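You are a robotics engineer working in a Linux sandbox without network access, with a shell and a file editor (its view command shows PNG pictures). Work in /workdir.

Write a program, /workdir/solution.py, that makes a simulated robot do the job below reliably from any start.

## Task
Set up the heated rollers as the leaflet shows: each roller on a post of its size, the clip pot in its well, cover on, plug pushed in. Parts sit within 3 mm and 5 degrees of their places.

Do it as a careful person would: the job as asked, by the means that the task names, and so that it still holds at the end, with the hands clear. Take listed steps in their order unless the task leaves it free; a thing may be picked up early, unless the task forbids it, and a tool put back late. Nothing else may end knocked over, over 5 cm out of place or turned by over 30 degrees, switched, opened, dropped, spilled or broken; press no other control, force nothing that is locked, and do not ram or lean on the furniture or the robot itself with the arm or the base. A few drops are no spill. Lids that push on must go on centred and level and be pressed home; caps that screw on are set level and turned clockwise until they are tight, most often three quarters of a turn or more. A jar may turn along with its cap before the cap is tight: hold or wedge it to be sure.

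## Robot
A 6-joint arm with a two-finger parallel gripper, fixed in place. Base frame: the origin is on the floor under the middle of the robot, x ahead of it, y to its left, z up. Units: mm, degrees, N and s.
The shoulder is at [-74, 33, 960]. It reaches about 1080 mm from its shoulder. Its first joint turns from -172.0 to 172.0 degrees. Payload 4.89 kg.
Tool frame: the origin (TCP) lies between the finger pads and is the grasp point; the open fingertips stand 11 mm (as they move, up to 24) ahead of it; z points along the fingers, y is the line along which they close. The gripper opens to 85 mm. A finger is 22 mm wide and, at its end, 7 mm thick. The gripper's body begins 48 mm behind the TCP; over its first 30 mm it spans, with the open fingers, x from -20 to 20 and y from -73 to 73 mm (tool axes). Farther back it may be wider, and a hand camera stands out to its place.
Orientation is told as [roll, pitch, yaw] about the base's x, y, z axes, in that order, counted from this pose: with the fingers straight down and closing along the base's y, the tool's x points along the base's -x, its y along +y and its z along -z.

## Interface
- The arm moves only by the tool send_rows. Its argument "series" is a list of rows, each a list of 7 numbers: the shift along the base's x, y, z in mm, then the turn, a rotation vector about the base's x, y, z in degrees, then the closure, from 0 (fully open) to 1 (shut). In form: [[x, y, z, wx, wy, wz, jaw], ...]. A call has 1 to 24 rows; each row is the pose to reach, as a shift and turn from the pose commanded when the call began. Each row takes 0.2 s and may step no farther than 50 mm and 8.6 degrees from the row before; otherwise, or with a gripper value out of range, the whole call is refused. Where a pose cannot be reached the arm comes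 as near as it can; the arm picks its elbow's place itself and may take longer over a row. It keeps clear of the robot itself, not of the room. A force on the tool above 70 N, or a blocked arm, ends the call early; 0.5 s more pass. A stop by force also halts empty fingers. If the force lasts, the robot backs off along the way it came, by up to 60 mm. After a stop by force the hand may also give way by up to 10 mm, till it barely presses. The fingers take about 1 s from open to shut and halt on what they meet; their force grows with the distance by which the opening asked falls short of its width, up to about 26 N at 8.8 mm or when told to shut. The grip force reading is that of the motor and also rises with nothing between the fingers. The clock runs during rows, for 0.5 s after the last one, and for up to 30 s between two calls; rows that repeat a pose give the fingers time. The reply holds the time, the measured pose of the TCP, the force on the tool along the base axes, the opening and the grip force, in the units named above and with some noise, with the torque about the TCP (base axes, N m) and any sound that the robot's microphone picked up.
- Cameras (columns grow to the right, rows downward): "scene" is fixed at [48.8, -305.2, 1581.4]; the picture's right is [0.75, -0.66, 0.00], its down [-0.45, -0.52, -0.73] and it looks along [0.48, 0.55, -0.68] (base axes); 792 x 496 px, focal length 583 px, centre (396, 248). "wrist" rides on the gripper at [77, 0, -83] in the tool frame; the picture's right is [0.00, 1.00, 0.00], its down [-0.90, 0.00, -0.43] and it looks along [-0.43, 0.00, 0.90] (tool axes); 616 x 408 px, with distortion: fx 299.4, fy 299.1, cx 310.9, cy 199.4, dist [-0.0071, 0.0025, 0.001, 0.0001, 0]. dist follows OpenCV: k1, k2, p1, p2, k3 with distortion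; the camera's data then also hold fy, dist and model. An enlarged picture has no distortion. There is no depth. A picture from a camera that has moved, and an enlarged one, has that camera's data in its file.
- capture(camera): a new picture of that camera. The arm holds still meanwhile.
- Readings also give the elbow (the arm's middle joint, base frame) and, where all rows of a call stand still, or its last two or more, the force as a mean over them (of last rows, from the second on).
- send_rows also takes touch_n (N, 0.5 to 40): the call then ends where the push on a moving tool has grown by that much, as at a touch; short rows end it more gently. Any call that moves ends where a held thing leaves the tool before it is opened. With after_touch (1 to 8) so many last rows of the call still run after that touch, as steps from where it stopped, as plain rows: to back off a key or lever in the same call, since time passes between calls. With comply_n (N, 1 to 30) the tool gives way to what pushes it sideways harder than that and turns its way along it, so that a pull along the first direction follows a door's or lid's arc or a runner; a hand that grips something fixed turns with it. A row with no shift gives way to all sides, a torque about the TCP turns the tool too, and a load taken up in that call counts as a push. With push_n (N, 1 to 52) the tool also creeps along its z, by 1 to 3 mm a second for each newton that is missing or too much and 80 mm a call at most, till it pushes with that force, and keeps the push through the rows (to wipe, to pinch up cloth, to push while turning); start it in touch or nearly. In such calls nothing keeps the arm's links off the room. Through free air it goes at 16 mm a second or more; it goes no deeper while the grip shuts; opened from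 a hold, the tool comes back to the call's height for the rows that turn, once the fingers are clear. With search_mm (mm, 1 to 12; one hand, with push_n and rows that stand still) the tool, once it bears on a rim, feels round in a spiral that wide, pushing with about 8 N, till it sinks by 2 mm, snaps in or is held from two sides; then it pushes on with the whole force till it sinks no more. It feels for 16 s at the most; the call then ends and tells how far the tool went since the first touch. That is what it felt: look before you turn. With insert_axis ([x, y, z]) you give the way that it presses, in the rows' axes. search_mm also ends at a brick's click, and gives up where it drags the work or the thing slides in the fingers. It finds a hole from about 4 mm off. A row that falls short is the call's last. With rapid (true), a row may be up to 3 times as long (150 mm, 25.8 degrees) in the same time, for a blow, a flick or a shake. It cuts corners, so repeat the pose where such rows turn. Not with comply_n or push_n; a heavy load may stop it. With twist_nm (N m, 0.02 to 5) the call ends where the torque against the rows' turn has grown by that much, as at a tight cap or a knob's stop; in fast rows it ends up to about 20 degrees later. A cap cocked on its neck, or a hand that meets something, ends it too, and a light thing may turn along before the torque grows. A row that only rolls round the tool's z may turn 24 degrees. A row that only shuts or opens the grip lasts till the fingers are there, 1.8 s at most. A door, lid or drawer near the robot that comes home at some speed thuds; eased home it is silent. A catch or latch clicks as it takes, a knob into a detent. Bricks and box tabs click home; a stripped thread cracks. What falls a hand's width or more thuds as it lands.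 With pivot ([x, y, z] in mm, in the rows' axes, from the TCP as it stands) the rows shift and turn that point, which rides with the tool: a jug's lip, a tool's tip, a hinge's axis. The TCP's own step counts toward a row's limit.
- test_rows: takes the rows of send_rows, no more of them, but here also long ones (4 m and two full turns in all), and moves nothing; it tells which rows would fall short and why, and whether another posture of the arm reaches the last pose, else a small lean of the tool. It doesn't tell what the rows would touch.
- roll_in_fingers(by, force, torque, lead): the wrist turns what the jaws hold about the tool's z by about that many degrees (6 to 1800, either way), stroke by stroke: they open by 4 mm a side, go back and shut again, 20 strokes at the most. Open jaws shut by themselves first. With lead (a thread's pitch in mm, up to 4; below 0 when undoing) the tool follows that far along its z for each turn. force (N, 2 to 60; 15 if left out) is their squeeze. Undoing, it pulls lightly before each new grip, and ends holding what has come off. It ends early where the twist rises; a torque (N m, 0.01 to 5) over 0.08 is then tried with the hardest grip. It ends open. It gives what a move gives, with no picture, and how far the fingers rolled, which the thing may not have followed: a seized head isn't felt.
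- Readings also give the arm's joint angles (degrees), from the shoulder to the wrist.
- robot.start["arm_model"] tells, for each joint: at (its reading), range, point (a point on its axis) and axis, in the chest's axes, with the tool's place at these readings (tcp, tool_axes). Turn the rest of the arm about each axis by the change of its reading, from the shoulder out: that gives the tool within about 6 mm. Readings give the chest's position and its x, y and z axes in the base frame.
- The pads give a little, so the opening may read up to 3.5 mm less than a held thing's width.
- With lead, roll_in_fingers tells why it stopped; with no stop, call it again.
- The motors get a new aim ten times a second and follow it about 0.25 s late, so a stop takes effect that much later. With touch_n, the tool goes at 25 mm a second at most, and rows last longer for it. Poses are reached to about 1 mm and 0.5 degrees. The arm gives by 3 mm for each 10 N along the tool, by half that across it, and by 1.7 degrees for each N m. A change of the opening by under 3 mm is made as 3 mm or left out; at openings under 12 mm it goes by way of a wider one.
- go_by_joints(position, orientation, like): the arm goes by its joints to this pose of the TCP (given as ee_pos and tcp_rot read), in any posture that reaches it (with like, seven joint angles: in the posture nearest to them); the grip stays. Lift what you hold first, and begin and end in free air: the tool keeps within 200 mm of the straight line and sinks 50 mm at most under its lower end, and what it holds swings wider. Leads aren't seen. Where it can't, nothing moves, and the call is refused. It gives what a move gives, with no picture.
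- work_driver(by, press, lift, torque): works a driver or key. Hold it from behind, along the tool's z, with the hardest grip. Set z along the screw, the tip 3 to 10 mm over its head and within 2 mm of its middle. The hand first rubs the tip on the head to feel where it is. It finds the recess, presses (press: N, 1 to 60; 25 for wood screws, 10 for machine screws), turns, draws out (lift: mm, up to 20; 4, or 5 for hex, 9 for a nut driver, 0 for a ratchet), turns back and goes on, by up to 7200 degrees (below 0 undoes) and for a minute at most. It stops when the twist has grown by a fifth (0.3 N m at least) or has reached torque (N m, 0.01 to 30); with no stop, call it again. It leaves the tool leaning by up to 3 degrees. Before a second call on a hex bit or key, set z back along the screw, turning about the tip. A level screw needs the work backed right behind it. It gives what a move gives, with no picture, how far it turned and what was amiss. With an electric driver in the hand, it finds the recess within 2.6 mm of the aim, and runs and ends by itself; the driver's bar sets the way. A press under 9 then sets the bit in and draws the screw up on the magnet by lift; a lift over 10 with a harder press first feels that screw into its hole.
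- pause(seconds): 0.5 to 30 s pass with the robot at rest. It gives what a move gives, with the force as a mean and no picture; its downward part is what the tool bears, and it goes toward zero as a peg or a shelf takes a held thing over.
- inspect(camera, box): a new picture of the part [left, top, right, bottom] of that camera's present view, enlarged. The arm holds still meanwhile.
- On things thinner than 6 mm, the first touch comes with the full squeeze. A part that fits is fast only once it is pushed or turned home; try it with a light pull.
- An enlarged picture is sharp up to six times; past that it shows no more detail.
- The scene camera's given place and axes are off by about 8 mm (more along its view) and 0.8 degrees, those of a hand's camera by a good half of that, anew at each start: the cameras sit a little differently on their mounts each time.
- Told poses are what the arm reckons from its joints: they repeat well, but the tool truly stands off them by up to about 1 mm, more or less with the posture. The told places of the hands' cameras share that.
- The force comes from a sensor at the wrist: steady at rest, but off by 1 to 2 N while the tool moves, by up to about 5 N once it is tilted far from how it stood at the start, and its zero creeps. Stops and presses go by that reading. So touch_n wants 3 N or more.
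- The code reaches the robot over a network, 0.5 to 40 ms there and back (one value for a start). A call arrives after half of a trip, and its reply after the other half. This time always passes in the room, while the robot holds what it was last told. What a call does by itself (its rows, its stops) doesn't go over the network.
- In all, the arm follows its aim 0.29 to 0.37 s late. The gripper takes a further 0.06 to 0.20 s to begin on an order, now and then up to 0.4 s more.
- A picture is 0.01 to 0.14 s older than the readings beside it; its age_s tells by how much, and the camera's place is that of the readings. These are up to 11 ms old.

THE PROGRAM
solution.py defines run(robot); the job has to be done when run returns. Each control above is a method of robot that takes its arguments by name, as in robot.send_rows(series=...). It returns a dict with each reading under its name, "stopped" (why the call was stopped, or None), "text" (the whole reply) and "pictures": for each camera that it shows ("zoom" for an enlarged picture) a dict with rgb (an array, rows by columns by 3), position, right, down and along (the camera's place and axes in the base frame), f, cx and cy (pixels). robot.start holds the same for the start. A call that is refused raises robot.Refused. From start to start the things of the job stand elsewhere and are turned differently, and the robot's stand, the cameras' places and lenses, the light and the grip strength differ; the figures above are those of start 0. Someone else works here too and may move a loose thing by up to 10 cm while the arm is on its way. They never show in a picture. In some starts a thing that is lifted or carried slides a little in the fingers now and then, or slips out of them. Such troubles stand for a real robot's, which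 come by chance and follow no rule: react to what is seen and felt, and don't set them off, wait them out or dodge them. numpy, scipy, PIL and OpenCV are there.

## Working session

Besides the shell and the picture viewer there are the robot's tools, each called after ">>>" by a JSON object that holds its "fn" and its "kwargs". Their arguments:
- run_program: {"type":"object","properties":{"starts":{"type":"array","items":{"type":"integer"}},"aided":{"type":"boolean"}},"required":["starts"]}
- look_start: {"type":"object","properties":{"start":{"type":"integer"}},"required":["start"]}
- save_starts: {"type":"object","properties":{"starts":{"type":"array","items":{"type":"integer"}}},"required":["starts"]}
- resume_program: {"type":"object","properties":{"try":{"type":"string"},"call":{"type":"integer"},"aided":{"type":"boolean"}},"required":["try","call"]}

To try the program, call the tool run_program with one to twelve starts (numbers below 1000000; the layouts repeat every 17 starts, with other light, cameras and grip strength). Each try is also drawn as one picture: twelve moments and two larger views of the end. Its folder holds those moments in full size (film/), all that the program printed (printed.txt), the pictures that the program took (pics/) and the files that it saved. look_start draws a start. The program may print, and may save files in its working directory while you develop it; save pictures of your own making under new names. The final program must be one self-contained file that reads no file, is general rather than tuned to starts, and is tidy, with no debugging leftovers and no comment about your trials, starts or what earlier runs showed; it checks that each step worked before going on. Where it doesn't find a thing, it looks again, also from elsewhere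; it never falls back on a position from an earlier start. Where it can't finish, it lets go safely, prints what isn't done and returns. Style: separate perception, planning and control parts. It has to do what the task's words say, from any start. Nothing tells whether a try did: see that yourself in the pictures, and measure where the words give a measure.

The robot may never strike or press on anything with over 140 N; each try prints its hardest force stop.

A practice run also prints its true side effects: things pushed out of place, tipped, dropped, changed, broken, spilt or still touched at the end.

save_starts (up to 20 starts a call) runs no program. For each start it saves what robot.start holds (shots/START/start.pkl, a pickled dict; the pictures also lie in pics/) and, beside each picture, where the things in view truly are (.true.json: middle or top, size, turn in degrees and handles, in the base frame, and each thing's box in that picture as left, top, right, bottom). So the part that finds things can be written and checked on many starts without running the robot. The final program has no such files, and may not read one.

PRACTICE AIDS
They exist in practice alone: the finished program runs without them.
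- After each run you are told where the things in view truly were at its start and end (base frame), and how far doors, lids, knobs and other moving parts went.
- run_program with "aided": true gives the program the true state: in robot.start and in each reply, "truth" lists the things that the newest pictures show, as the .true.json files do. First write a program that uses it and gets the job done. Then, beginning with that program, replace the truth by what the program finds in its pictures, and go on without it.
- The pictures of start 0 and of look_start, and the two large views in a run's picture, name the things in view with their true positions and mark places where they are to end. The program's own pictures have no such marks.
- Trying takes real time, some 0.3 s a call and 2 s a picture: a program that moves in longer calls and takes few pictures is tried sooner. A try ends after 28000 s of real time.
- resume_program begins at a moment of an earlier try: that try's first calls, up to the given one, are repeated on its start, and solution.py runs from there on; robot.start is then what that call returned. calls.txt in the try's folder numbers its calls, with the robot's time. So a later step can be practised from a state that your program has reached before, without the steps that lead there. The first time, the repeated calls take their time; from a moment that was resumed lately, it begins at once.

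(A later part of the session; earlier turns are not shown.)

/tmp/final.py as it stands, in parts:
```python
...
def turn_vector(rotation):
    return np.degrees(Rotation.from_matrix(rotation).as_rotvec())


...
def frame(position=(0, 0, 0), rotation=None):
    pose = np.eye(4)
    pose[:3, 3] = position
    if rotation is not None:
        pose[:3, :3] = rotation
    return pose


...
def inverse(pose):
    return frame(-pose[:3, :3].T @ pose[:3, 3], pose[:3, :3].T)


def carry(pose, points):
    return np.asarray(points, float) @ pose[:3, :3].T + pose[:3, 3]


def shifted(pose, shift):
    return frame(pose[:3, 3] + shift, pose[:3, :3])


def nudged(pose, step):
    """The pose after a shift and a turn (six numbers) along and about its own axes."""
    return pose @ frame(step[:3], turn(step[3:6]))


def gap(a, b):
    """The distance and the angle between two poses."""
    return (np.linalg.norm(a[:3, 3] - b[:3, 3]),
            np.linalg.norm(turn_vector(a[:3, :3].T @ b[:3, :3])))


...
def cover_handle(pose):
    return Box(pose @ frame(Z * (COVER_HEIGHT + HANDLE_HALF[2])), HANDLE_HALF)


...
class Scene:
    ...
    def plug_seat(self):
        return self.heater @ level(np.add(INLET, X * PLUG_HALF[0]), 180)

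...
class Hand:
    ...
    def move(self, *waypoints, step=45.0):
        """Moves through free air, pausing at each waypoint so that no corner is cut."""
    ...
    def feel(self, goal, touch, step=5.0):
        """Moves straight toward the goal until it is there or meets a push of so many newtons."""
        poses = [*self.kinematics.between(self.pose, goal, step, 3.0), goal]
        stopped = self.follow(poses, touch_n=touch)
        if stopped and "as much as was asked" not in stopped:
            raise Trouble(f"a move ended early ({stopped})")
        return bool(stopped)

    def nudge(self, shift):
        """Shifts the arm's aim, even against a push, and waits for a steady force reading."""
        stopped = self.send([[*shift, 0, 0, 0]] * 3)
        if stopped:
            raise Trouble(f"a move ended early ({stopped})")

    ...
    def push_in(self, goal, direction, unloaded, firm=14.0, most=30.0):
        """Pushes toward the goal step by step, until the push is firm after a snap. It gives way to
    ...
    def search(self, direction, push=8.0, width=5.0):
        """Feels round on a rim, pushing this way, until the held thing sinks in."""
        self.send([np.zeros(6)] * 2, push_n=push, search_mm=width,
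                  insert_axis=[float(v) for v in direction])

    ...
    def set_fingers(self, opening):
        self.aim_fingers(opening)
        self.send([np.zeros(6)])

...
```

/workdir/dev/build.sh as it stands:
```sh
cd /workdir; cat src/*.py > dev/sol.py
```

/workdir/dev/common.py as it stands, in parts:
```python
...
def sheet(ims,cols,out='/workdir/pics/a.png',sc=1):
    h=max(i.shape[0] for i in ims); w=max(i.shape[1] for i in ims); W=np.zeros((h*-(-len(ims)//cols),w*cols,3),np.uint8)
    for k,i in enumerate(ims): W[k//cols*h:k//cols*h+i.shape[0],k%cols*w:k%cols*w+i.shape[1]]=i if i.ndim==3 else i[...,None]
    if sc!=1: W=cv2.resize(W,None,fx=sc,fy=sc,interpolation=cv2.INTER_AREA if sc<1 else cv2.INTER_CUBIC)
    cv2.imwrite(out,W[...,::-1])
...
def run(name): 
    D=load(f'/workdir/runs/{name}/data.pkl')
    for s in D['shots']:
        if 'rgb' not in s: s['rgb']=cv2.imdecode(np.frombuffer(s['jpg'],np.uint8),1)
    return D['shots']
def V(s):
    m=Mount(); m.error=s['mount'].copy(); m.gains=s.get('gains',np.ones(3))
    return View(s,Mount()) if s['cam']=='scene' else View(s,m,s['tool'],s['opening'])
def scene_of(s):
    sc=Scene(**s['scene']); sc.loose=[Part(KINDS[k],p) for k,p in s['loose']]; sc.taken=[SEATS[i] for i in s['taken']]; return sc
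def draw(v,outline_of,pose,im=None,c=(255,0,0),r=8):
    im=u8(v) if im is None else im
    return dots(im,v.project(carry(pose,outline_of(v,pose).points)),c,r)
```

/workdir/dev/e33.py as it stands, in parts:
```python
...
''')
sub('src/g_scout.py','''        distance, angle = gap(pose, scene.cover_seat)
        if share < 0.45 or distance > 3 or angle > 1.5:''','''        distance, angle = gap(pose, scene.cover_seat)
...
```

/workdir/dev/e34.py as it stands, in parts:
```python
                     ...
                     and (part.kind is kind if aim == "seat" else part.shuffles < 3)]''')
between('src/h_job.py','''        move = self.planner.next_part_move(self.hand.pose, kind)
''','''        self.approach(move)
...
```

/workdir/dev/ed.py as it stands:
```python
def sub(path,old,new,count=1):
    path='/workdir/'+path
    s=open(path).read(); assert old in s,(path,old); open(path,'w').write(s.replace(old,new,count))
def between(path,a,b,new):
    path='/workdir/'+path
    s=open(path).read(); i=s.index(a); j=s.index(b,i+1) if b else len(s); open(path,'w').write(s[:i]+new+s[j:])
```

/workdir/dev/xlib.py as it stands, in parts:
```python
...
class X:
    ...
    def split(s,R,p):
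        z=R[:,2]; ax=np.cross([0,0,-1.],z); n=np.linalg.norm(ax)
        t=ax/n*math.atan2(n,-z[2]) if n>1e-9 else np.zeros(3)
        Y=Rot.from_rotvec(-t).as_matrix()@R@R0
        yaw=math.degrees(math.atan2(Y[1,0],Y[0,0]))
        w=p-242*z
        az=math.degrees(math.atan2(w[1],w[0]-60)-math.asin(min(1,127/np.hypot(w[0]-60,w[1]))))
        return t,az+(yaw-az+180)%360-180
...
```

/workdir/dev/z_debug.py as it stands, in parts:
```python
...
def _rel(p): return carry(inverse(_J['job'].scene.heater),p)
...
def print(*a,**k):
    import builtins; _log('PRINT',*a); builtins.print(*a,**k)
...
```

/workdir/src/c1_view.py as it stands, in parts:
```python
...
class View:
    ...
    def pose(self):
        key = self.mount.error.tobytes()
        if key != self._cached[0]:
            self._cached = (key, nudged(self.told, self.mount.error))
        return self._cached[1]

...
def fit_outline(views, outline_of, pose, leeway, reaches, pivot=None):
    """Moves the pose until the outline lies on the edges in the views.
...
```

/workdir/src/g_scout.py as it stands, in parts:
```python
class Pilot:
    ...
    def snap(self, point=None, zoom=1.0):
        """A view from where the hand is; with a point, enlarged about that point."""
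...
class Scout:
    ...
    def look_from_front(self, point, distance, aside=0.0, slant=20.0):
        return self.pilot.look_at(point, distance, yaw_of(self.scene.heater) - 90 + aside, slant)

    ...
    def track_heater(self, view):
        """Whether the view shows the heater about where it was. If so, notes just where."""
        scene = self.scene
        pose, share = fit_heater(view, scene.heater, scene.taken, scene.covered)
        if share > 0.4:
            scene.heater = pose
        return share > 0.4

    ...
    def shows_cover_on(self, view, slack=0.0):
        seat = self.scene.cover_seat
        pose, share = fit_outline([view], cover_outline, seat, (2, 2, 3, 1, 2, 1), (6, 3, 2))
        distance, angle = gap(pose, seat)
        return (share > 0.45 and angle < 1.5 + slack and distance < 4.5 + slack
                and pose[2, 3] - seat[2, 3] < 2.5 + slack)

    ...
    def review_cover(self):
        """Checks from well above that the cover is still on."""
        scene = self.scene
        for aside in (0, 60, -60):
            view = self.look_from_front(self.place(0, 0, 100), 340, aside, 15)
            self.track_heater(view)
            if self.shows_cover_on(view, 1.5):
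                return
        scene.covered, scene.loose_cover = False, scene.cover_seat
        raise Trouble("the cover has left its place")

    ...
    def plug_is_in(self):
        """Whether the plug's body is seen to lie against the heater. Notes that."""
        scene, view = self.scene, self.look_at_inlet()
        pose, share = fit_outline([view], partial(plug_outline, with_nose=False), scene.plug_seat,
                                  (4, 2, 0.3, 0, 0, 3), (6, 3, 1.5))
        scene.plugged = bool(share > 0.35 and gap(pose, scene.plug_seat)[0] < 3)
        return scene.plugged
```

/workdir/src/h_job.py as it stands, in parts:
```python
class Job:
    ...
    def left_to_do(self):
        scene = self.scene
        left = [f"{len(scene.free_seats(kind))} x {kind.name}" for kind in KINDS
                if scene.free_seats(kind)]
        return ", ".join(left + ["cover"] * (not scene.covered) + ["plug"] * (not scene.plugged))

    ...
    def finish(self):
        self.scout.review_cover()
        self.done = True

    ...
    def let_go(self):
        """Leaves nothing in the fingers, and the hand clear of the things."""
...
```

```bash
cd /workdir && python3 dev/dig.py 020 | cut -c1-230; for r in 019_start340 020_start515 019_start356 020_start510; do echo == $r; grep -A40 "TAKE plug" runs/$r/log.txt | cut -c1-170 | grep -v "^.*#"; done
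```

```text
020_start510 held 0.72/1.6 track_h 0.51/0.9 confirm 0.61/1.5 sight_t 0.96/0.7 shows_c 0.72/1.1 sight 0.70 plug 0.13/2.0 0.60/1.6 aside 2 search 0 slides [] stray [] real 815 cpu 41
020_start512 held 0.78/1.6 track_h 0.55/1.0 confirm 0.70/1.4 sight_t 0.88/0.9 shows_c 0.63/6.9 sight 0.68 plug 0.10/2.0 0.60/0.6 aside 0 search 0 slides [] stray [] real 729 cpu 35
020_start513 held 0.65/2.4 track_h 0.59/0.7 confirm 0.56/0.9 sight_t 0.90/1.0 shows_c 0.53/2.1 sight 0.59 plug 0.13/1.9 0.50/0.5 aside 0 search 0 slides [] stray [] real 755 cpu 38
        46.0 PRINT Looking again: the fingers did not close on the large roller.
020_start515 held 0.56/1.8 track_h 0.63/0.6 confirm 0.67/1.0 sight_t 0.64/0.8 shows_c 0.67/1.2 sight 0.68 plug 0.13/1.7 0.62/1.3 aside 0 search 1 slides [] stray [] real 669 cpu 35
020_start516 held 0.70/7.6 track_h 0.60/0.9 confirm 0.64/1.2 sight_t 0.60/1.3 shows_c 0.63/2.5 sight 0.56 plug 0.02/0.5 0.60/0.6 aside 0 search 0 slides [7.6] stray [] real 746 cpu 38
       270.5    send 12 {} stopped in row 4: the held thing left the tool; the commande F [-0.3  0.3  0.3] [-368.4    4.5  194.9] ['heard: thud']
       270.5 PRINT Looking again: a move ended early (stopped in row 4: the held thing left the tool; the commanded pose is now the measured one).
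020_start517 held 0.68/4.3 track_h 0.66/1.1 confirm 0.61/1.1 sight_t 0.71/3.3 shows_c 0.63/2.4 sight 0.60 plug 0.13/0.8 0.15/1.3 0.77/0.9 aside 1 search 0 slides [4.3] stray [] real 929 cpu 90
       397.5 PRINT Looking again: a move ended early (stopped in row 2: the held thing left the tool; the commanded pose is now the measured one).
020_start520 held 0.72/1.5 track_h 0.50/0.9 confirm 0.55/1.2 sight_t 0.84/1.4 shows_c 0.45/4.5 sight 0.56 plug 0.00/0.0 0.60/0.7 aside 0 search 0 slides [] stray [] real 760 cpu 36
020_start521 held 0.62/3.8 track_h 0.57/0.7 confirm 0.65/1.5 sight_t 0.56/0.7 shows_c 0.60/4.9 sight 0.59 plug 0.12/1.4 0.62/0.4 aside 2 search 0 slides [3.8] stray [] real 755 cpu 41
020_start524 held 0.76/3.3 track_h 0.57/1.7 confirm 0.63/1.3 sight_t 0.59/0.9 shows_c 0.58/0.8 sight 0.67 plug 0.06/1.6 0.52/0.3 aside 5 search 0 slides [3.3] stray [] real 925 cpu 64
020_start525 held 0.62/3.5 track_h 0.56/1.1 confirm 0.64/1.3 sight_t 0.76/1.1 shows_c 0.58/6.5 sight 0.65 plug 0.17/1.4 0.52/0.3 aside 4 search 0 slides [3.5] stray [] real 785 cpu 38
020_start526 held 0.71/1.9 track_h 0.62/1.3 confirm 0.62/1.7 sight_t 0.91/1.1 shows_c 0.62/7.0 sight 0.69 plug 0.13/1.9 0.58/0.9 aside 5 search 0 slides [] stray [] real 915 cpu 66
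020_start534 held 0.55/4.3 track_h 0.52/1.4 confirm 0.62/1.5 sight_t 0.70/1.9 shows_c 0.58/2.2 sight 0.55 plug 0.15/0.6 0.90/1.4 aside 1 search 0 slides [4.3, 3.1] stray [] real 881 cpu 90
== 019_start340
 446.6 TAKE plug [221.4 155.2   8.5] home [160.  30.  24.] slant 20 tilt 20 cost 11.3
 450.3    send 8 {'touch_n': 6.0}  F [ 0.6  0.4 -0.1] [221.7 165.6  29.3] 
 452.7    took 24.0
 452.7    before [-1.5  0.  -2.2] 20.0
 456.0    fit held [-0.1 -0.6  0.4] [ 0.1  0.2 -0.1] share 0.87
 458.8    send 12 {'touch_n': 4.0} stopped in row 11: the force on the tool changed by as much  F [0.5 0.2 0.7] [239.6  30.7  29.5] 
 460.1    nudge [-0. -0. -2.] F [-0.6  0.9  5.8] [239.7  30.8  29.4] [-19.5   0.  -53.9]
 461.3    gauged [-1.6 -0.6 -1.9] 19.8
 464.3    send 6 {'touch_n': 6.0}  F [0.9 0.2 0.1] [188.   29.8  44.4] 
 468.9    nudge [0. 0. 0.] F [ 0.7 -0.   0.1] [188.5  30.2  45.7] [-19.5   0.1 -53.9]
 470.5    send 7 {'touch_n': 7.0} stopped in row 5: the force on the tool changed by as much a F [-0.1 -0.2  0. ] [182.4  30.7  45.1] 
 476.6    send 2 {'push_n': 8.0, 'search_mm': 4.0, 'insert_axis': [-0.007520979750661561, 0.9999717170318317, 0.0]} stopped in row 2: it sank and bears again, or is held 
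 477.9    nudge [-0.1  1.5 -0.1] F [ 1.2 -3.4  0.3] [171.6  29.7  46.1] [-17.4  -0.1 -54.6]
 479.2    nudge [ 0.1  1.5 -0.2] F [ 0.1 -6.1  0.3] [171.4  29.9  46.2] [-17.2  -0.2 -54.6]
 480.6    nudge [-0.1  1.5 -0.2] F [ 0.2 -9.8  1.6] [170.8  30.1  46.1] [-17.2  -0.1 -54.6]
 481.9    nudge [-0.1  1.5  0. ] F [  0.6 -14.5   2. ] [170.7  30.1  46.2] [-17.   -0.1 -54.7]
 481.9    release, off [-0.4 -0.5 -1.5] [ 0.1 -2.5  0.6]
 492.1    fit track_heater [-0.3  0.1  0. ] [ 0.   0.  -0.3] share 0.63
 492.1    fit plug_is_in [-0.6 -1.1  0. ] [0.  0.  1.1] share 0.58
 492.1 PRINT Done: rollers and pot seated, cover on, plug in.
 492.1 real 900 cpu 31
== 020_start515
 343.3 TAKE plug [220.7 155.5   8.5] home [160.  30.  24.] slant 20 tilt 20 cost 11.2
 345.8    send 8 {'touch_n': 6.0}  F [0.3 0.1 0.3] [221.  165.3  29.2] 
 348.0    took 23.9
 348.0    before [-1.5  0.  -2.2] 20.0
 351.2    fit held [-0.2 -0.2  0.8] [ 0.1  0.1 -0.1] share 0.87
 354.0    send 12 {'touch_n': 4.0} stopped in row 11: the force on the tool changed by as much  F [0.2 0.1 1. ] [239.6  30.3  29.2] 
 355.2    nudge [-0. -0. -2.] F [-0.7  0.8  5.8] [239.7  30.3  29.1] [-19.6   0.4 -53.8]
 356.3    gauged [-1.6 -0.2 -2.1] 19.9
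 359.1    send 6 {'touch_n': 6.0}  F [0.3 0.8 0.4] [188.5  29.7  45.1] 
 361.3    nudge [0. 0. 0.] F [ 0.2  0.2 -0.1] [187.7  30.4  44.8] [-19.4  -0.  -53.9]
 363.0    send 6 {'touch_n': 7.0} stopped in row 6: the force on the tool changed by as much a F [1.3 0.7 0.3] [181.3  30.4  44.5] 
 369.2    send 2 {'push_n': 8.0, 'search_mm': 4.0, 'insert_axis': [-0.0046235042767982185, 0.9999893115469795, 0.0]} stopped in row 2: it sank and bears again, or is held
 370.4    nudge [ 0.1  1.5 -0.1] F [ 0.8 -4.2  0.8] [170.5  30.3  45.9] [-17.3   0.2 -54.6]
 371.6    nudge [ 0.1  1.5 -0.1] F [ 0.9 -8.   0.4] [170.4  30.2  46.1] [-17.    0.3 -54.7]
 372.8    nudge [ 0.1  1.5 -0.2] F [ -2.4 -12.6   0.4] [170.3  30.4  46.2] [-16.8   0.  -54.8]
 374.0    nudge [-0.4  1.5 -0.2] F [  0.7 -15.8   1.7] [170.3  30.2  46.2] [-16.8   0.3 -54.8]
 374.0    release, off [ 0.2  0.1 -1.6] [-0.2 -2.9 -0.1]
 384.0    fit track_heater [-0.4  0.3  0. ] [ 0.  0. -0.] share 0.64
 384.0    fit plug_is_in [-0.9 -0.9 -0. ] [0.  0.  0.9] share 0.62
 387.3    fit track_heater [-0.5  0.2  0. ] [ 0.   0.  -0.1] share 0.85
 387.3    fit shows_cover_on [ 0.6  0.8 -0.7] [ 0.2  0.  -0.1] share 0.67
 387.3 PRINT Done: rollers and pot seated, cover on, plug in.
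 387.3 real 669 cpu 35
== 019_start356
 534.4 TAKE plug [220.6 155.3   8.6] home [160.  30.  24.] slant 20 tilt 20 cost 11.2
 537.9    send 8 {'touch_n': 6.0}  F [-1.   1.   0.4] [220.8 164.6  28.5] 
 540.1    took 23.9
 540.1    before [-1.5  0.  -2.2] 20.0
 543.4    fit held [ 0.2 -0.2 -1.2] [ 0. -1. -0.] share 0.86
 546.2    send 13 {'touch_n': 4.0} stopped in row 11: the force on the tool changed by as much  F [-0.1 -0.7  2. ] [239.8  30.4  29.1] 
 547.4    nudge [-0. -0. -2.] F [-0.8 -0.3  6.3] [239.9  30.6  29. ] [-20.3   0.2 -53.6]
 548.5    gauged [-1.1 -0.2 -2.1] 21.0
 551.3    send 6 {'touch_n': 6.0}  F [0.  0.1 0.9] [187.9  30.2  44.7] 
 552.5    nudge [0. 0. 0.] F [-0.  -0.2  0.6] [187.9  30.3  44.6] [-20.3   0.  -53.6]
 554.3    send 7 {'touch_n': 7.0} stopped in row 6: the force on the tool changed by as much a F [ 0.  -0.9  1.2] [181.5  30.2  43.7] 
 559.0    send 2 {'push_n': 8.0, 'search_mm': 4.0, 'insert_axis': [-0.0051221978367809486, 0.9999868814586121, 0.0]} stopped in row 2: it sank and bears again, or is held
 560.2    nudge [ 0.   1.5 -0.4] F [-1.8 -5.2  0. ] [169.7  30.8  44.9] [-18.7  -0.4 -54.2]
 561.5    nudge [-0.3  1.5 -0.3] F [ -0.2 -10.1   1.8] [169.7  30.7  45. ] [-18.5  -0.3 -54.2]
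 562.7    nudge [-0.   1.5 -0.1] F [ -1.3 -14.4   1.9] [169.6  30.7  45.1] [-18.3  -0.3 -54.3]
 562.7    release, off [ 0.4  0.5 -0.5] [ 0.4 -2.4 -0.1]
 572.6    fit track_heater [-0.8  0.4  0. ] [ 0.  0. -0.] share 0.46
 572.6    fit plug_is_in [-0.7 -0.5 -0. ] [0.  0.  1.1] share 0.58
 572.6 PRINT Done: rollers and pot seated, cover on, plug in.
 572.6 real 856 cpu 47
== 020_start510
 440.8 TAKE plug [222.6 154.2   8.5] home [160.  30.  24.] slant 20 tilt 20 cost 11.3
 444.5    send 8 {'touch_n': 6.0}  F [ 1.4 -0.7  0.7] [222.3 163.8  28.7] 
 447.0    took 24.0
 447.0    before [-1.5  0.  -2.2] 20.0
 450.3    fit held [ 0.3 -0.6 -1.3] [ 0.1  0.6 -0.1] share 0.98
 453.3    send 13 {'touch_n': 4.0} stopped in row 11: the force on the tool changed by as much  F [-0.5 -0.3  1.4] [239.9  30.8  29.3] 
 454.6    nudge [-0. -0. -2.] F [-1.2 -0.3  5.3] [240.   31.   29.1] [-19.5  -0.1 -53.9]
 455.7    gauged [-1.5 -0.6 -2.3] 19.4
 458.8    send 6 {'touch_n': 6.0}  F [-0.5 -0.7  0.4] [187.4  29.9  43.8] 
 463.5    nudge [0. 0. 0.] F [-0.1 -0.5  0.6] [187.3  30.2  43.9] [-18.7  -0.  -54.2]
 465.5    send 6 {'touch_n': 7.0}  F [-3.  -4.1  0.5] [177.8  29.8  44.9] 
 466.8    nudge [-0.4  1.5 -0.2] F [-2.9 -6.4  0.8] [177.4  29.7  45. ] [-19.    0.1 -54. ]
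 468.1    nudge [-0.4  1.5 -0.2] F [-1.3 -7.8  0.1] [176.5  29.9  44.9] [-18.9   0.1 -54.1]
 469.4    nudge [-0.2  1.5 -0.3] F [-1.1 -9.6  1.9] [175.7  29.6  44.9] [-18.9   0.2 -54.1]
 470.8    nudge [-0.2  1.5 -0. ] F [-1.5 -7.1  2.4] [173.4  29.7  44.6] [-19.1   0.2 -54. ]
 472.1     ['heard: snap']
 472.1    nudge [-0.2  1.5  0.1] F [ 0.  -7.   0.1] [171.8  29.6  44.8] [-18.9   0.3 -54.1]
 473.4    nudge [ 0.   1.5 -0.3] F [ -0.5 -10.9   2. ] [171.8  29.6  44.8] [-18.9   0.3 -54.1]
 474.8    nudge [-0.1  1.5 -0. ] F [ -0.8 -15.1   2. ] [171.7  29.6  44.9] [-18.7   0.2 -54.1]
 474.8    release, off [-2.  -0.9 -1. ] [-0.1 -0.3  0.3]
 485.5    fit track_heater [-0.1 -0.4  0. ] [ 0.   0.  -0.1] share 0.61
 485.5    fit plug_is_in [-1.6 -0.3 -0. ] [0.  0.  0.1] share 0.60
 489.0    fit track_heater [0.9 0.3 0. ] [ 0.   0.  -0.2] share 0.91
 489.0    fit shows_cover_on [-0.1 -0.   0.8] [-0.4  0.4 -0.2] share 0.72
 489.0 PRINT Done: rollers and pot seated, cover on, plug in.
 489.0 real 815 cpu 41
```

```bash
cd /workdir && cat dev/mkres.py dev/x1.py dev/x2.py dev/t20.py; tail -32 runs/020_start515/calls.txt | cut -c1-200; grep -h -B1 "shows_cover_on" runs/020_start5{12,26,25,20,21}/log.txt | cut -c1-120
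```

```text
# usage: mkres.py RUN SHOT BODYFILE -> solution.py that restores the job's state as at that shot, then runs BODYFILE's exp(job, robot)
import sys,pickle,base64,zlib,glob
run,i,body=sys.argv[1],int(sys.argv[2]),sys.argv[3]
D=pickle.load(open(f'/workdir/runs/{run}/data.pkl','rb')); s=dict(D['shots'][i]); s.pop('truth',None)
w=[dict(x) for x in D['shots'] if x['cam']=='wrist' and x['f']<400][0]; w.pop('truth',None)
st={k:v for k,v in D['start'].items() if k!='truth'}
s.pop('jpg')
def plain(o):
    import numpy as np
    if isinstance(o,np.ndarray): return ('__a',o.tolist())
    if isinstance(o,np.generic): return o.item()
    if isinstance(o,dict): return {k:plain(v) for k,v in o.items()}
    if isinstance(o,(list,tuple)): return [plain(v) for v in o]
    return o
blob=base64.b64encode(zlib.compress(pickle.dumps(plain((s,w,st))))).decode()
src=''.join(open(f).read() for f in sorted(glob.glob('/workdir/src/*.py')))+open('/workdir/dev/z_debug.py').read()
src+=f'''
import base64 as _b, zlib as _z, types as _ty
def _un(o):
    if isinstance(o,tuple) and o and o[0]=='__a': return np.array(o[1])
    if isinstance(o,dict): return {{k:_un(v) for k,v in o.items()}}
    if isinstance(o,list): return [_un(v) for v in o]
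    return o
_S,_W,_ST=_un(_pk.loads(_z.decompress(_b.b64decode("{blob}"))))
def _run(robot):
    _W['rgb']=cv2.imdecode(np.frombuffer(_W['jpg'],np.uint8),1)
    st=dict(_ST); st['pictures']={{'wrist':_W}}
    job=Job(_ty.SimpleNamespace(start=st,Refused=robot.Refused))
    job.planner.camera=inverse(_W['tool'])@job.pilot.lens.told
    job.hand.robot=robot; job.hand.reading=robot.start; job.pilot.mount.error=_S['mount']; job.pilot.mount.gains=_S.get('gains',np.ones(3))
    sc=job.scene
    for k,v in _S['scene'].items(): setattr(sc,k,v)
    sc.loose=[Part(KINDS[k],p) for k,p in _S['loose']]; sc.taken=[SEATS[i] for i in _S['taken']]
    job.begun=True
    exp(job,robot)
'''+open(body).read()
open('/workdir/solution.py','w').write(src)
def exp(job,robot):
    hand=job.hand; sc=job.scene; hand.closure=1.0
    rest=sc.heater@level((225,-40,8.5),270)
    g0=inverse(rest)@hand.pose; print('grip',g0[:3,3],g0[:3,2],g0[:3,0])
    def tr(tag):
        v=job.pilot.snap()
        for t in _J.get('truth') or []:
            if 'plug' in t['name']: print(tag,_rel(np.array(t['centre'])),t['tilt'],t['yaw'])
    tr('start')
    yaw=180 if g0[0,0]>0 else 0
    _, closing, pointing = tool_rotation(yaw, 7.5 if yaw else -7.5).T
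    g1=Grip.at(np.array([-1.5,0,3.0-8.5+11*abs(pointing[0])]),pointing,closing,24).tool
    print('new',g1[:3,3],g1[:3,2],g1[:3,0])
    hand.move(shifted(hand.pose,Z*25)); goal=rest@g1
    hand.move(shifted(goal,Z*25)); tr('up')
    for dz in (20,17,14,11,8,6,4,2,0,-2,-4,-6):
        r=hand.follow([shifted(goal,Z*dz)]*3)
        print(dz,r,(inverse(goal)@hand.pose)[:3,3],hand.force,hand.reading['ft_torque'],hand.opening)
        if dz in(14,8,2): tr('mid')
        if hand.pose[2,3]<goal[2,3]+0.5 or abs(hand.force[2])>42: break
    tr('down')
    hand.move(shifted(goal,Z*20)); tr('lifted')
def exp(job,robot):
    sc=job.scene; sc.loose_plug=None
    job.hand.closure=0.0
    try: job.run()
    except GiveUp as r: job.let_go(); print('gave up',r)
import glob,pickle,numpy as np,sys
np.set_printoptions(precision=1,suppress=True,linewidth=200)
for d in sorted(sum([glob.glob(f'../runs/{p}*') for p in sys.argv[1:]],[])):
    try: D=pickle.load(open(d+'/data.pkl','rb'))
    except: continue
    s=D['shots'][-1]; T=s.get('truth') or []
    p=[t for t in T if 'plug' in t['name']]; h=[t for t in T if 'roller heater' in t['name']]
    if not p or not h: continue
    p,h=p[0],h[0]
    L=open(d+'/log.txt').read().splitlines()
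    if not any('plug_is_in' in l for l in L): continue
    rel=[l for l in L if 'release, off' in l][-1]; fit=[l for l in L if 'plug_is_in' in l][-1]
    y=np.radians(h['yaw'] if 'yaw' in h else h['turn']); R=np.array([[np.cos(y),np.sin(y),0],[-np.sin(y),np.cos(y),0],[0,0,1]])
    k='yaw' if 'yaw' in h else 'turn'
    print(d[8:],R@(np.array(p['centre'])-h['centre']),(p[k]-h[k]-90+90)%180-90,p.get('tilt'),p['size'],rel[23:],fit[25:])
print(p)
206 337.0 s send_rows
207 337.0 s capture
208 339.1 s send_rows
209 339.1 s capture
210 341.1 s send_rows
211 343.3 s send_rows
212 343.3 s capture
213 345.8 s send_rows
214 347.0 s send_rows
215 348.0 s send_rows
216 351.2 s send_rows
217 351.2 s capture
218 354.0 s send_rows
219 355.2 s send_rows
220 356.3 s send_rows
221 357.3 s send_rows
222 359.1 s send_rows
223 360.1 s send_rows
224 361.3 s send_rows
225 363.0 s send_rows
226 369.2 s send_rows
227 370.4 s send_rows
228 371.6 s send_rows
229 372.8 s send_rows
230 374.0 s send_rows
231 375.7 s send_rows
232 376.7 s send_rows
233 381.5 s send_rows
234 384.0 s send_rows
235 384.0 s capture
236 387.3 s send_rows
237 387.3 s capture
 358.7 #53 confirm_cover
 358.7    fit shows_cover_on [-0.1  0.1  0.1] [ 0.1 -0.1  0.2] share 0.94
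--
 418.0    fit track_heater [0.8 0.2 0. ] [ 0.  0. -0.] share 0.90
 418.0    fit shows_cover_on [ 2.   4.  -5.3] [1.2 0.6 0.4] share 0.63
--
 420.6    fit track_heater [-0.3  0.2  0. ] [ 0.   0.  -0.1] share 0.92
 420.6    fit shows_cover_on [ 0.3  0.1 -0.7] [-0.2 -0.3  0.2] share 0.65
--
 553.1 #67 confirm_cover
 553.1    fit shows_cover_on [-0.4  0.4 -0. ] [-0.1  0.1  0.3] share 0.84
--
 607.4    fit track_heater [1.  0.8 0. ] [ 0.  0. -0.] share 0.87
 607.4    fit shows_cover_on [ 2.   4.4 -5.1] [1.6 0.5 0.3] share 0.66
--
 610.0    fit track_heater [-0.7 -0.4  0. ] [ 0.  0. -0.] share 0.90
 610.0    fit shows_cover_on [ 0.2  0.4 -0.5] [-0.3 -0.1  0.2] share 0.62
--
 429.7 #55 confirm_cover
 429.7    fit shows_cover_on [-0.5  1.   0. ] [-0. -0. -0.] share 0.83
--
 486.6    fit track_heater [0.1 0.1 0. ] [0. 0. 0.] share 0.82
 486.6    fit shows_cover_on [ 1.3  4.  -4.9] [1.2 1.4 0.5] share 0.60
--
 489.2    fit track_heater [-0.2 -0.2  0. ] [ 0.  0. -0.] share 0.91
 489.2    fit shows_cover_on [ 0.1  0.5 -0.5] [-0.6 -0.3 -0.1] share 0.58
--
 360.2 #54 confirm_cover
 360.2    fit shows_cover_on [-0.1 -0.   0.4] [-0.2 -0.1 -0.1] share 0.78
--
 419.5    fit track_heater [0.1 0.5 0. ] [0. 0. 0.] share 0.78
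 419.5    fit shows_cover_on [ 0.8  3.2 -3. ] [1.2 1.7 0.6] share 0.45
--
 408.3 #59 confirm_cover
 408.3    fit shows_cover_on [ 0.5  0.3 -0.4] [ 0.   0.1 -0.1] share 0.83
--
 458.7    fit track_heater [0.3 0.2 0. ] [0.  0.  0.1] share 0.86
 458.7    fit shows_cover_on [ 2.2  2.5 -3.6] [ 0.8 -0.  -0.1] share 0.60
```

```bash
cd /workdir/dev && cat > t32.py <<'E'
from common import *
ims=[]
for p in sorted(glob.glob('../runs/020*/data.pkl')):
    name=p.split('/')[-2]; S=run(name)
    for s in S:
        if s['tag']!='review_cover': continue
        v=V(s); sc=scene_of(s); seat=sc.cover_seat
        def f(pose):
            q,sh=fit_outline([v],cover_outline,pose,(2,2,0,0,0,1),(6,3,2)); return round(sh,2),round(gap(q,pose)[0],1)
        neg=[f(nudged(seat,(*d,0,0,0)))[0] for d in((20,0,0),(-20,0,0),(40,0,0),(-40,0,0),(0,20,0),(0,-20,0),(0,0,10),(10,10,25))]
        print(name,carry(inverse(sc.heater),v.eye).round(),f(seat),np.array(neg))
        if name[-3:] in('512','520','526'): ims.append(draw(v,cover_outline,seat,r=10))
sheet(ims,3,sc=0.8)
E
python3 t32.py
```

```text
020_start510 [ -2. -84. 425.] (np.float64(0.65), np.float64(1.7)) [0.44 0.36 0.34 0.22 0.14 0.09 0.39 0.08]
020_start512 [ -3. -89. 426.] (np.float64(0.49), np.float64(0.9)) [0.29 0.3  0.21 0.22 0.21 0.26 0.26 0.13]
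020_start512 [ 75. -47. 426.] (np.float64(0.53), np.float64(0.7)) [0.38 0.37 0.31 0.29 0.24 0.1  0.23 0.15]
020_start513 [ -5. -89. 430.] (np.float64(0.38), np.float64(1.4)) [0.27 0.22 0.19 0.18 0.24 0.1  0.42 0.16]
020_start515 [  3. -83. 424.] (np.float64(0.61), np.float64(0.4)) [0.45 0.44 0.35 0.32 0.25 0.1  0.25 0.21]
020_start516 [  0. -91. 432.] (np.float64(0.51), np.float64(1.0)) [0.32 0.24 0.21 0.14 0.15 0.09 0.4  0.16]
020_start517 [  5. -90. 430.] (np.float64(0.47), np.float64(1.8)) [0.29 0.27 0.19 0.23 0.26 0.13 0.36 0.25]
020_start520 [  5. -88. 419.] (np.float64(0.39), np.float64(1.2)) [0.26 0.25 0.19 0.18 0.25 0.12 0.29 0.12]
020_start521 [ -1. -86. 434.] (np.float64(0.44), np.float64(1.6)) [0.28 0.27 0.21 0.19 0.2  0.27 0.29 0.19]
020_start524 [  5. -87. 427.] (np.float64(0.51), np.float64(1.3)) [0.28 0.31 0.22 0.25 0.14 0.1  0.32 0.07]
020_start525 [ -1. -90. 431.] (np.float64(0.43), np.float64(1.2)) [0.28 0.29 0.21 0.22 0.1  0.09 0.35 0.11]
020_start525 [ 77. -45. 432.] (np.float64(0.51), np.float64(1.1)) [0.35 0.3  0.31 0.29 0.08 0.11 0.33 0.04]
020_start526 [  1. -90. 431.] (np.float64(0.48), np.float64(1.4)) [0.29 0.29 0.19 0.19 0.25 0.11 0.28 0.28]
020_start526 [ 78. -44. 430.] (np.float64(0.51), np.float64(0.8)) [0.34 0.33 0.27 0.25 0.18 0.08 0.35 0.02]
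020_start534 [ -0. -83. 431.] (np.float64(0.5), np.float64(1.4)) [0.34 0.34 0.22 0.25 0.26 0.08 0.32 0.23]
```

View /workdir/pics/a.png

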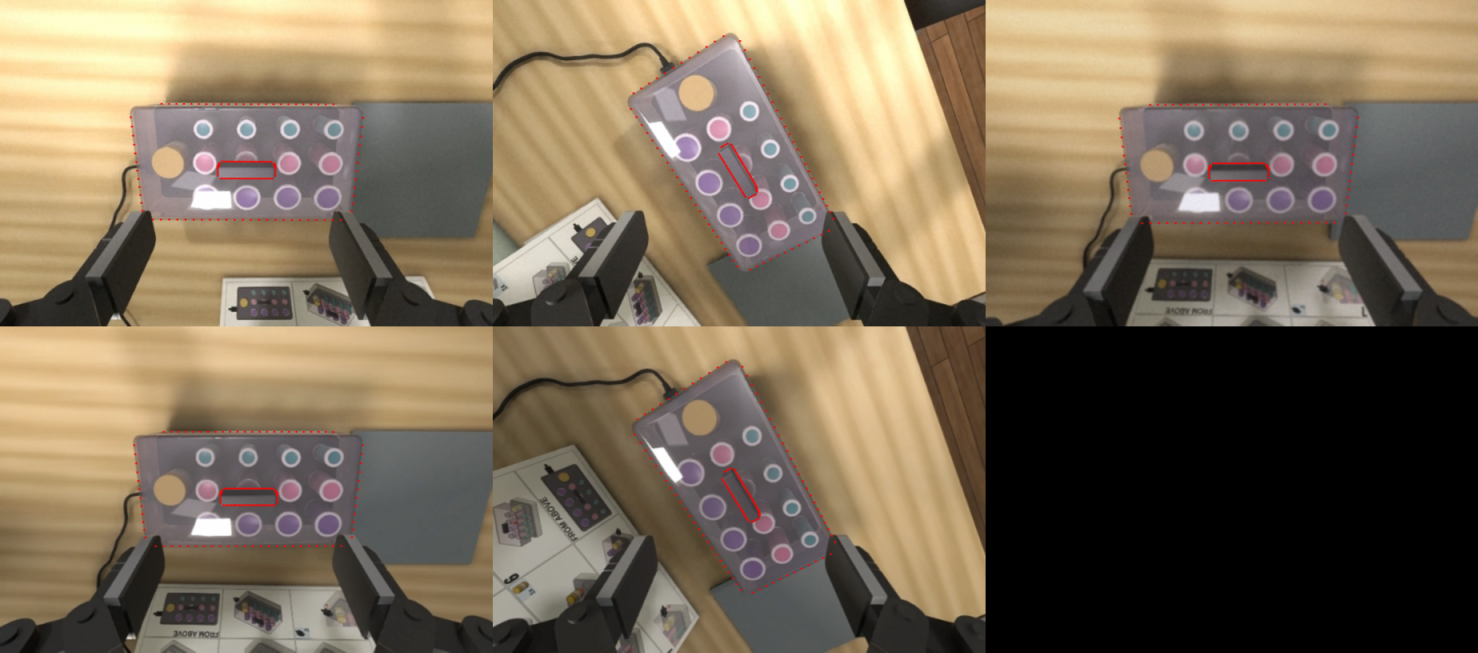

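```bash
cd /workdir/dev && python3 - <<'E'
from ed import *
sub('src/g_scout.py','''        """Checks from well above that the cover is still on."""
        scene = self.scene
        for aside in (0, 60, -60):
            view = self.look_from_front(self.place(0, 0, 100), 340, aside, 15)
            self.track_heater(view)
            if self.shows_cover_on(view, 1.5):
                return
''','''        """Checks from close by that the cover is still on."""
        scene = self.scene
        handle = cover_handle(scene.cover_seat).pose[:3, 3]
        for distance, aside in ((200, 90), (200, -90), (240, 50), (240, -50)):
            if self.shows_cover_on(self.look_from_front(handle, distance, aside, 25), 2.5):
                return
''')
sub('src/h_job.py','''    try:
        job.run()
    except GiveUp as reason:
        job.let_go()
        print(f"Not done, as {reason}: {job.left_to_do()}.")
    else:
        print("Done: rollers and pot seated, cover on, plug in.")
''','''    try:
        job.run()
        outcome = "Done: rollers and pot seated, cover on, plug in."
    except GiveUp as reason:
        outcome = f"Not done, as {reason}: {job.left_to_do()}."
    job.let_go()
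    print(outcome)
''')
E
cat > x3.py <<'E'
VAR=open('/workdir/dev/var.txt').read().strip() if False else "@VAR@"
def exp(job,robot):
    hand=job.hand; sc=job.scene; hand.closure=1.0
    inward=sc.plug_seat[:3,0]
    start=hand.pose
    def tr(tag):
        job.pilot.snap()
        T=_J.get('truth') or []
        for t in T:
            if 'plug' in t['name']: print(tag,np.round(_rel(np.array(t['centre'])),2),'tilt',t['tilt'],'yaw',t['yaw'],'tool',_rel(hand.pose[:3,3]),turn_vector(hand.pose[:3,:3]@start[:3,:3].T),hand.snapped,hand.force)
    def back(d): return shifted(start,inward*(18-d))
    place=back(0)
    hand.nudge(np.zeros(3)); unloaded=hand.force; tr('start')
    hand.feel(back(8),7.0,2.0); tr('felt')
    if 'D' not in VAR:
        hand.search(inward,push=4.0 if 'B' in VAR else 8.0,width=4.0); tr('searched')
    hand.push_in(back(-4),inward,unloaded); tr('pushed')
    hand.set_fingers(38); tr('open')
    hand.move(hand.pose@frame(-Z*32)); tr('away')
    job.scout.plug_is_in(); tr('end')
    job.finish()
E
N=$(python3 -c "
from common import *
S=run('020_start515'); print([i for i,s in enumerate(S) if s['tag']=='gauge_hold'][0])"); echo $N
cat > mkx3.sh <<E
sed "s/@VAR@/\$1/" /workdir/dev/x3.py > /tmp/x3v.py; python3 /workdir/dev/mkres.py 020_start515 $N /tmp/x3v.py
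E
bash mkx3.sh A; cd ..; python3 -c "import solution"
```

```text
55
```

>>> {"fn": "resume_program", "kwargs": {"try": "020_start515", "call": 223, "aided": true}}

```text
start 515: the program ran to its end; ended at 386 s after 22 calls; force stops 0; side effects: none; picture: runs/021_start515/film.png
truly, at the start (base frame, mm): large hair roller middle [576.0, 571.0, 779.0], turned 141.0 degrees; large hair roller middle [632.0, 508.0, 779.0], turned -90.0 degrees; large hair roller middle [500.0, 441.0, 779.0], turned -90.0 degrees; large hair roller middle [566.0, 441.0, 779.0], turned -90.0 degrees; medium hair roller middle [315.0, 571.0, 771.0], turned 84.0 degrees; medium hair roller middle [566.0, 374.0, 779.0], turned -90.0 degrees; medium hair roller middle [632.0, 374.0, 779.0], turned -90.0 degrees; medium hair roller middle [566.0, 508.0, 779.0], turned -90.0 degrees; small hair roller middle [500.0, 508.0, 779.0], turned -90.0 degrees; small hair roller middle [493.0, 389.0, 779.0], turned -156.0 degrees; small hair roller middle [691.0, 570.0, 779.0], turned -134.0 degrees; small hair roller middle [655.0, 437.0, 779.0], turned 129.0 degrees; clip pot middle [704.0, 491.0, 778.0], turned -93.0 degrees; roller cover middle [627.0, -190.0, 791.0], turned 8.0 degrees; heater plug middle [704.0, -60.0, 748.0], turned 90.0 degrees; roller heater middle [555.0, 160.0, 793.0], turned -90.0 degrees
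truly, at the end (base frame, mm): large hair roller middle [601.0, 218.0, 829.0], turned 111.0 degrees; large hair roller middle [601.0, 162.0, 829.0], turned -120.0 degrees; large hair roller middle [601.0, 273.0, 829.0], turned -90.0 degrees; large hair roller middle [601.0, 106.0, 829.0], turned -89.0 degrees; medium hair roller middle [552.0, 161.0, 829.0], turned 24.0 degrees; medium hair roller middle [551.0, 217.0, 829.0], turned -105.0 degrees; medium hair roller middle [552.0, 105.0, 829.0], turned -89.0 degrees; medium hair roller middle [551.0, 273.0, 829.0], turned -120.0 degrees; small hair roller middle [507.0, 106.0, 829.0], turned -120.0 degrees; small hair roller middle [507.0, 273.0, 829.0], turned -171.0 degrees; small hair roller middle [507.0, 161.0, 829.0], turned -165.0 degrees; small hair roller middle [507.0, 217.0, 829.0], turned 114.0 degrees; clip pot middle [555.0, 53.0, 820.0], turned -138.0 degrees; roller cover middle [555.0, 160.0, 841.0], turned 90.0 degrees; roller heater middle [555.0, 160.0, 793.0], turned -90.0 degrees; roller leaflet middle [863.0, 224.0, 873.0], turned -89.0 degrees
start [170.2  29.9  23.4] tilt 90 yaw 1.0 tool [187.7  30.4  44.8] [0. 0. 0.] False [ 0.2  0.2 -0.1]
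felt [160.2  29.9  23.4] tilt 90 yaw 1.0 tool [178.   30.   44.7] [ 0.2 -0.4  0.2] False [ 1.1 -1.3  0.4]
searched [154.2  29.9  23.4] tilt 88 yaw 1.0 tool [171.1  30.1  45.6] [-1.6 -0.5  0.1] True [ 1.3 -6.3  0.4]
pushed [154.2  29.9  24.4] tilt 87 yaw 0.0 tool [170.3  30.2  46. ] [-2.4 -0.4 -0.1] True [ -0.9 -17.3   1.2]
open [154.2  30.9  23.4] tilt 90 yaw 3.0 tool [170.4  30.2  46. ] [-2.3 -0.4 -0.1] True [0.4 0.4 0.3]
away [154.2  30.9  23.4] tilt 90 yaw 3.0 tool [173.2  29.8  76. ] [-1.6 -0.3 -0.2] True [ 0.7 -0.3  0.2]
end [154.7  31.   23.4] tilt 90 yaw 3.0 tool [222.6  -6.3 227.4] [ -9.2 -43.5 150. ] True [0.6 0.1 0.7]
```

```bash
cd /workdir/dev && bash mkx3.sh D
```

```text
(no output)
```

>>> {"fn": "resume_program", "kwargs": {"try": "020_start515", "call": 223, "aided": true}}

```text
start 515: the program ran to its end; ended at 385 s after 23 calls; force stops 0; side effects: none; picture: runs/022_start515/film.png
truly, at the start (base frame, mm): large hair roller middle [576.0, 571.0, 779.0], turned 141.0 degrees; large hair roller middle [632.0, 508.0, 779.0], turned -90.0 degrees; large hair roller middle [500.0, 441.0, 779.0], turned -90.0 degrees; large hair roller middle [566.0, 441.0, 779.0], turned -90.0 degrees; medium hair roller middle [315.0, 571.0, 771.0], turned 84.0 degrees; medium hair roller middle [566.0, 374.0, 779.0], turned -90.0 degrees; medium hair roller middle [632.0, 374.0, 779.0], turned -90.0 degrees; medium hair roller middle [566.0, 508.0, 779.0], turned -90.0 degrees; small hair roller middle [500.0, 508.0, 779.0], turned -90.0 degrees; small hair roller middle [493.0, 389.0, 779.0], turned -156.0 degrees; small hair roller middle [691.0, 570.0, 779.0], turned -134.0 degrees; small hair roller middle [655.0,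 437.0, 779.0], turned 129.0 degrees; clip pot middle [704.0, 491.0, 778.0], turned -93.0 degrees; roller cover middle [627.0, -190.0, 791.0], turned 8.0 degrees; heater plug middle [704.0, -60.0, 748.0], turned 90.0 degrees; roller heater middle [555.0, 160.0, 793.0], turned -90.0 degrees
truly, at the end (base frame, mm): large hair roller middle [601.0, 218.0, 829.0], turned 111.0 degrees; large hair roller middle [601.0, 161.0, 829.0], turned -120.0 degrees; large hair roller middle [601.0, 273.0, 829.0], turned -90.0 degrees; large hair roller middle [601.0, 106.0, 829.0], turned -89.0 degrees; medium hair roller middle [552.0, 161.0, 829.0], turned 24.0 degrees; medium hair roller middle [551.0, 217.0, 829.0], turned -105.0 degrees; medium hair roller middle [552.0, 105.0, 829.0], turned -89.0 degrees; medium hair roller middle [551.0, 273.0, 829.0], turned -120.0 degrees; small hair roller middle [507.0, 106.0, 829.0], turned -120.0 degrees; small hair roller middle [507.0, 273.0, 829.0], turned -171.0 degrees; small hair roller middle [507.0, 161.0, 829.0], turned -165.0 degrees; small hair roller middle [507.0, 217.0, 829.0], turned 114.0 degrees; clip pot middle [555.0, 53.0, 820.0], turned -138.0 degrees; roller cover middle [555.0, 160.0, 841.0], turned 90.0 degrees; roller heater middle [555.0, 160.0, 793.0], turned -90.0 degrees; roller leaflet middle [863.0, 224.0, 873.0], turned -89.0 degrees
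start [170.2  29.9  23.4] tilt 90 yaw 1.0 tool [187.7  30.4  44.8] [0. 0. 0.] False [ 0.2  0.2 -0.1]
felt [160.2  29.9  23.4] tilt 90 yaw 1.0 tool [177.7  30.   44.8] [ 0.  -0.5  0.4] False [ 2.  -3.1  0.2]
pushed [154.2  29.9  23.4] tilt 89 yaw 1.0 tool [170.9  30.3  44.8] [-0.5 -0.5  0.2] True [ -0.9 -14.6   1.1]
open [154.2  29.9  23.4] tilt 90 yaw 1.0 tool [171.   30.2  44.7] [-0.5 -0.5  0.2] True [ 0.3 -0.3 -0.2]
away [154.2  29.9  23.4] tilt 90 yaw 1.0 tool [175.9  30.4  74.6] [ 0.2 -0.4  0.2] True [-0.5  0.4  0. ]
end [154.9  30.2  23.4] tilt 90 yaw 1.0 tool [222.9  -6.1 227.6] [ -9.7 -43.7 149.9] True [ 0.1 -0.4  0.7]
```

```bash
cd /workdir/dev && bash mkx3.sh B; cut -c1-170 ../runs/022_start515/log.txt | grep -v PRINT
```

```text
 361.4    nudge [0. 0. 0.] F [ 0.2  0.2 -0.1] [187.7  30.4  44.8] [-19.4  -0.  -53.9]
 361.4 #0 tr
 363.4    send 7 {'touch_n': 7.0}  F [ 2.  -3.1  0.2] [177.7  30.   44.8] 
 363.4 #1 tr
 364.7    nudge [ 0.3  1.5 -0.2] F [ 2.1 -4.6  0.6] [177.2  30.2  44.8] [-19.3   0.3 -53.9]
 365.9    nudge [ 0.3  1.5 -0.1] F [ 0.1 -5.6  2.2] [176.3  30.4  44.8] [-19.3   0.2 -53.9]
 367.1    nudge [-0.   1.5  0.1] F [ 0.2 -7.8 -0. ] [175.1  30.7  45. ] [-19.    0.2 -54. ]
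 368.4    nudge [-0.   1.5 -0.2] F [-1.6 -6.3  1.9] [173.3  30.5  44.4] [-19.3   0.2 -53.9]
 369.6     ['heard: snap']
 369.6    nudge [-0.3  1.5  0.1] F [ 0.7 -6.6  1.7] [172.1  30.5  44.7] [-19.3   0.3 -53.9]
 370.8    nudge [0.1 1.5 0. ] F [-0.9 -8.8  1.6] [171.   30.4  44.6] [-19.2   0.2 -54. ]
 372.0    nudge [-0.2  1.5  0. ] F [  0.7 -12.3   1.3] [170.9  30.2  44.7] [-19.    0.4 -54. ]
 373.2    nudge [ 0.1  1.5 -0. ] F [ -0.9 -14.6   1.1] [170.9  30.3  44.8] [-18.9   0.4 -54.1]
 373.2 #2 tr
 374.9 #3 tr
 376.0 #4 tr
 383.3 #5 look_at_inlet
 383.3    fit track_heater [-0.9  0.1  0. ] [ 0.   0.  -0.1] share 0.64
 383.3    fit plug_is_in [-0.9 -0.6 -0. ] [0.  0.  0.8] share 0.62
 383.3 #6 tr
 385.3 #7 review_cover
 385.3    fit shows_cover_on [ 0.1  0.7 -0.4] [0.1 0.2 0. ] share 0.85
 385.3 real 77 cpu 1
```

>>> {"fn": "resume_program", "kwargs": {"try": "020_start515", "call": 223, "aided": true}}

```text
start 515: the program ran to its end; ended at 402 s after 25 calls; force stops 0; side effects: none; picture: runs/023_start515/film.png
truly, at the start (base frame, mm): large hair roller middle [576.0, 571.0, 779.0], turned 141.0 degrees; large hair roller middle [632.0, 508.0, 779.0], turned -90.0 degrees; large hair roller middle [500.0, 441.0, 779.0], turned -90.0 degrees; large hair roller middle [566.0, 441.0, 779.0], turned -90.0 degrees; medium hair roller middle [315.0, 571.0, 771.0], turned 84.0 degrees; medium hair roller middle [566.0, 374.0, 779.0], turned -90.0 degrees; medium hair roller middle [632.0, 374.0, 779.0], turned -90.0 degrees; medium hair roller middle [566.0, 508.0, 779.0], turned -90.0 degrees; small hair roller middle [500.0, 508.0, 779.0], turned -90.0 degrees; small hair roller middle [493.0, 389.0, 779.0], turned -156.0 degrees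; small hair roller middle [691.0, 570.0, 779.0], turned -134.0 degrees; small hair roller middle [655.0, 437.0, 779.0], turned 129.0 degrees; clip pot middle [704.0, 491.0, 778.0], turned -93.0 degrees; roller cover middle [627.0, -190.0, 791.0], turned 8.0 degrees; heater plug middle [704.0, -60.0, 748.0], turned 90.0 degrees; roller heater middle [555.0, 160.0, 793.0], turned -90.0 degrees
truly, at the end (base frame, mm): large hair roller middle [601.0, 218.0, 829.0], turned 112.0 degrees; large hair roller middle [602.0, 162.0, 829.0], turned -119.0 degrees; large hair roller middle [601.0, 274.0, 829.0], turned -90.0 degrees; large hair roller middle [602.0, 107.0, 829.0], turned -89.0 degrees; medium hair roller middle [553.0, 162.0, 829.0], turned 24.0 degrees; medium hair roller middle [552.0, 218.0, 829.0], turned -105.0 degrees; medium hair roller middle [553.0, 106.0, 829.0], turned -89.0 degrees; medium hair roller middle [552.0, 274.0, 829.0], turned -119.0 degrees; small hair roller middle [508.0, 106.0, 829.0], turned -120.0 degrees; small hair roller middle [507.0, 274.0, 829.0], turned -171.0 degrees; small hair roller middle [508.0, 162.0, 829.0], turned -164.0 degrees; small hair roller middle [507.0, 218.0, 829.0], turned 114.0 degrees; clip pot middle [557.0, 54.0, 820.0], turned -138.0 degrees; roller cover middle [556.0, 161.0, 841.0], turned 90.0 degrees; roller heater middle [556.0, 161.0, 793.0], turned -90.0 degrees; roller leaflet middle [863.0, 224.0, 873.0], turned -89.0 degrees
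start [170.2  29.9  23.4] tilt 90 yaw 1.0 tool [187.7  30.4  44.8] [0. 0. 0.] False [ 0.2  0.2 -0.1]
felt [160.2  29.9  23.4] tilt 90 yaw 1.0 tool [178.   30.   44.7] [ 0.2 -0.4  0.2] False [ 0.7 -1.1  0.9]
searched [158.2  30.9  23.4] tilt 89 yaw 0.0 tool [175.8  30.6  45.2] [-0.9 -1.5 -0.3] False [ 0.6 -2.7  0.2]
pushed [152.2  30.9  23.4] tilt 89 yaw 0.0 tool [168.7  30.7  45.4] [-1.8 -2.  -0.3] True [  0.7 -14.9   1. ]
open [152.2  31.9  23.4] tilt 90 yaw 1.0 tool [168.9  30.7  45.4] [-1.7 -2.  -0.2] True [0.2 0.  0.5]
away [152.2  31.9  23.4] tilt 90 yaw 1.0 tool [172.4  29.   74.3] [-1.  -1.9 -0.2] True [-0.6  0.1 -0.1]
end [153.7  30.9  23.4] tilt 90 yaw 1.0 tool [224.   -7.4 228.4] [ -9.4 -43.5 149.4] True [-0.7  0.1  0.9]
```

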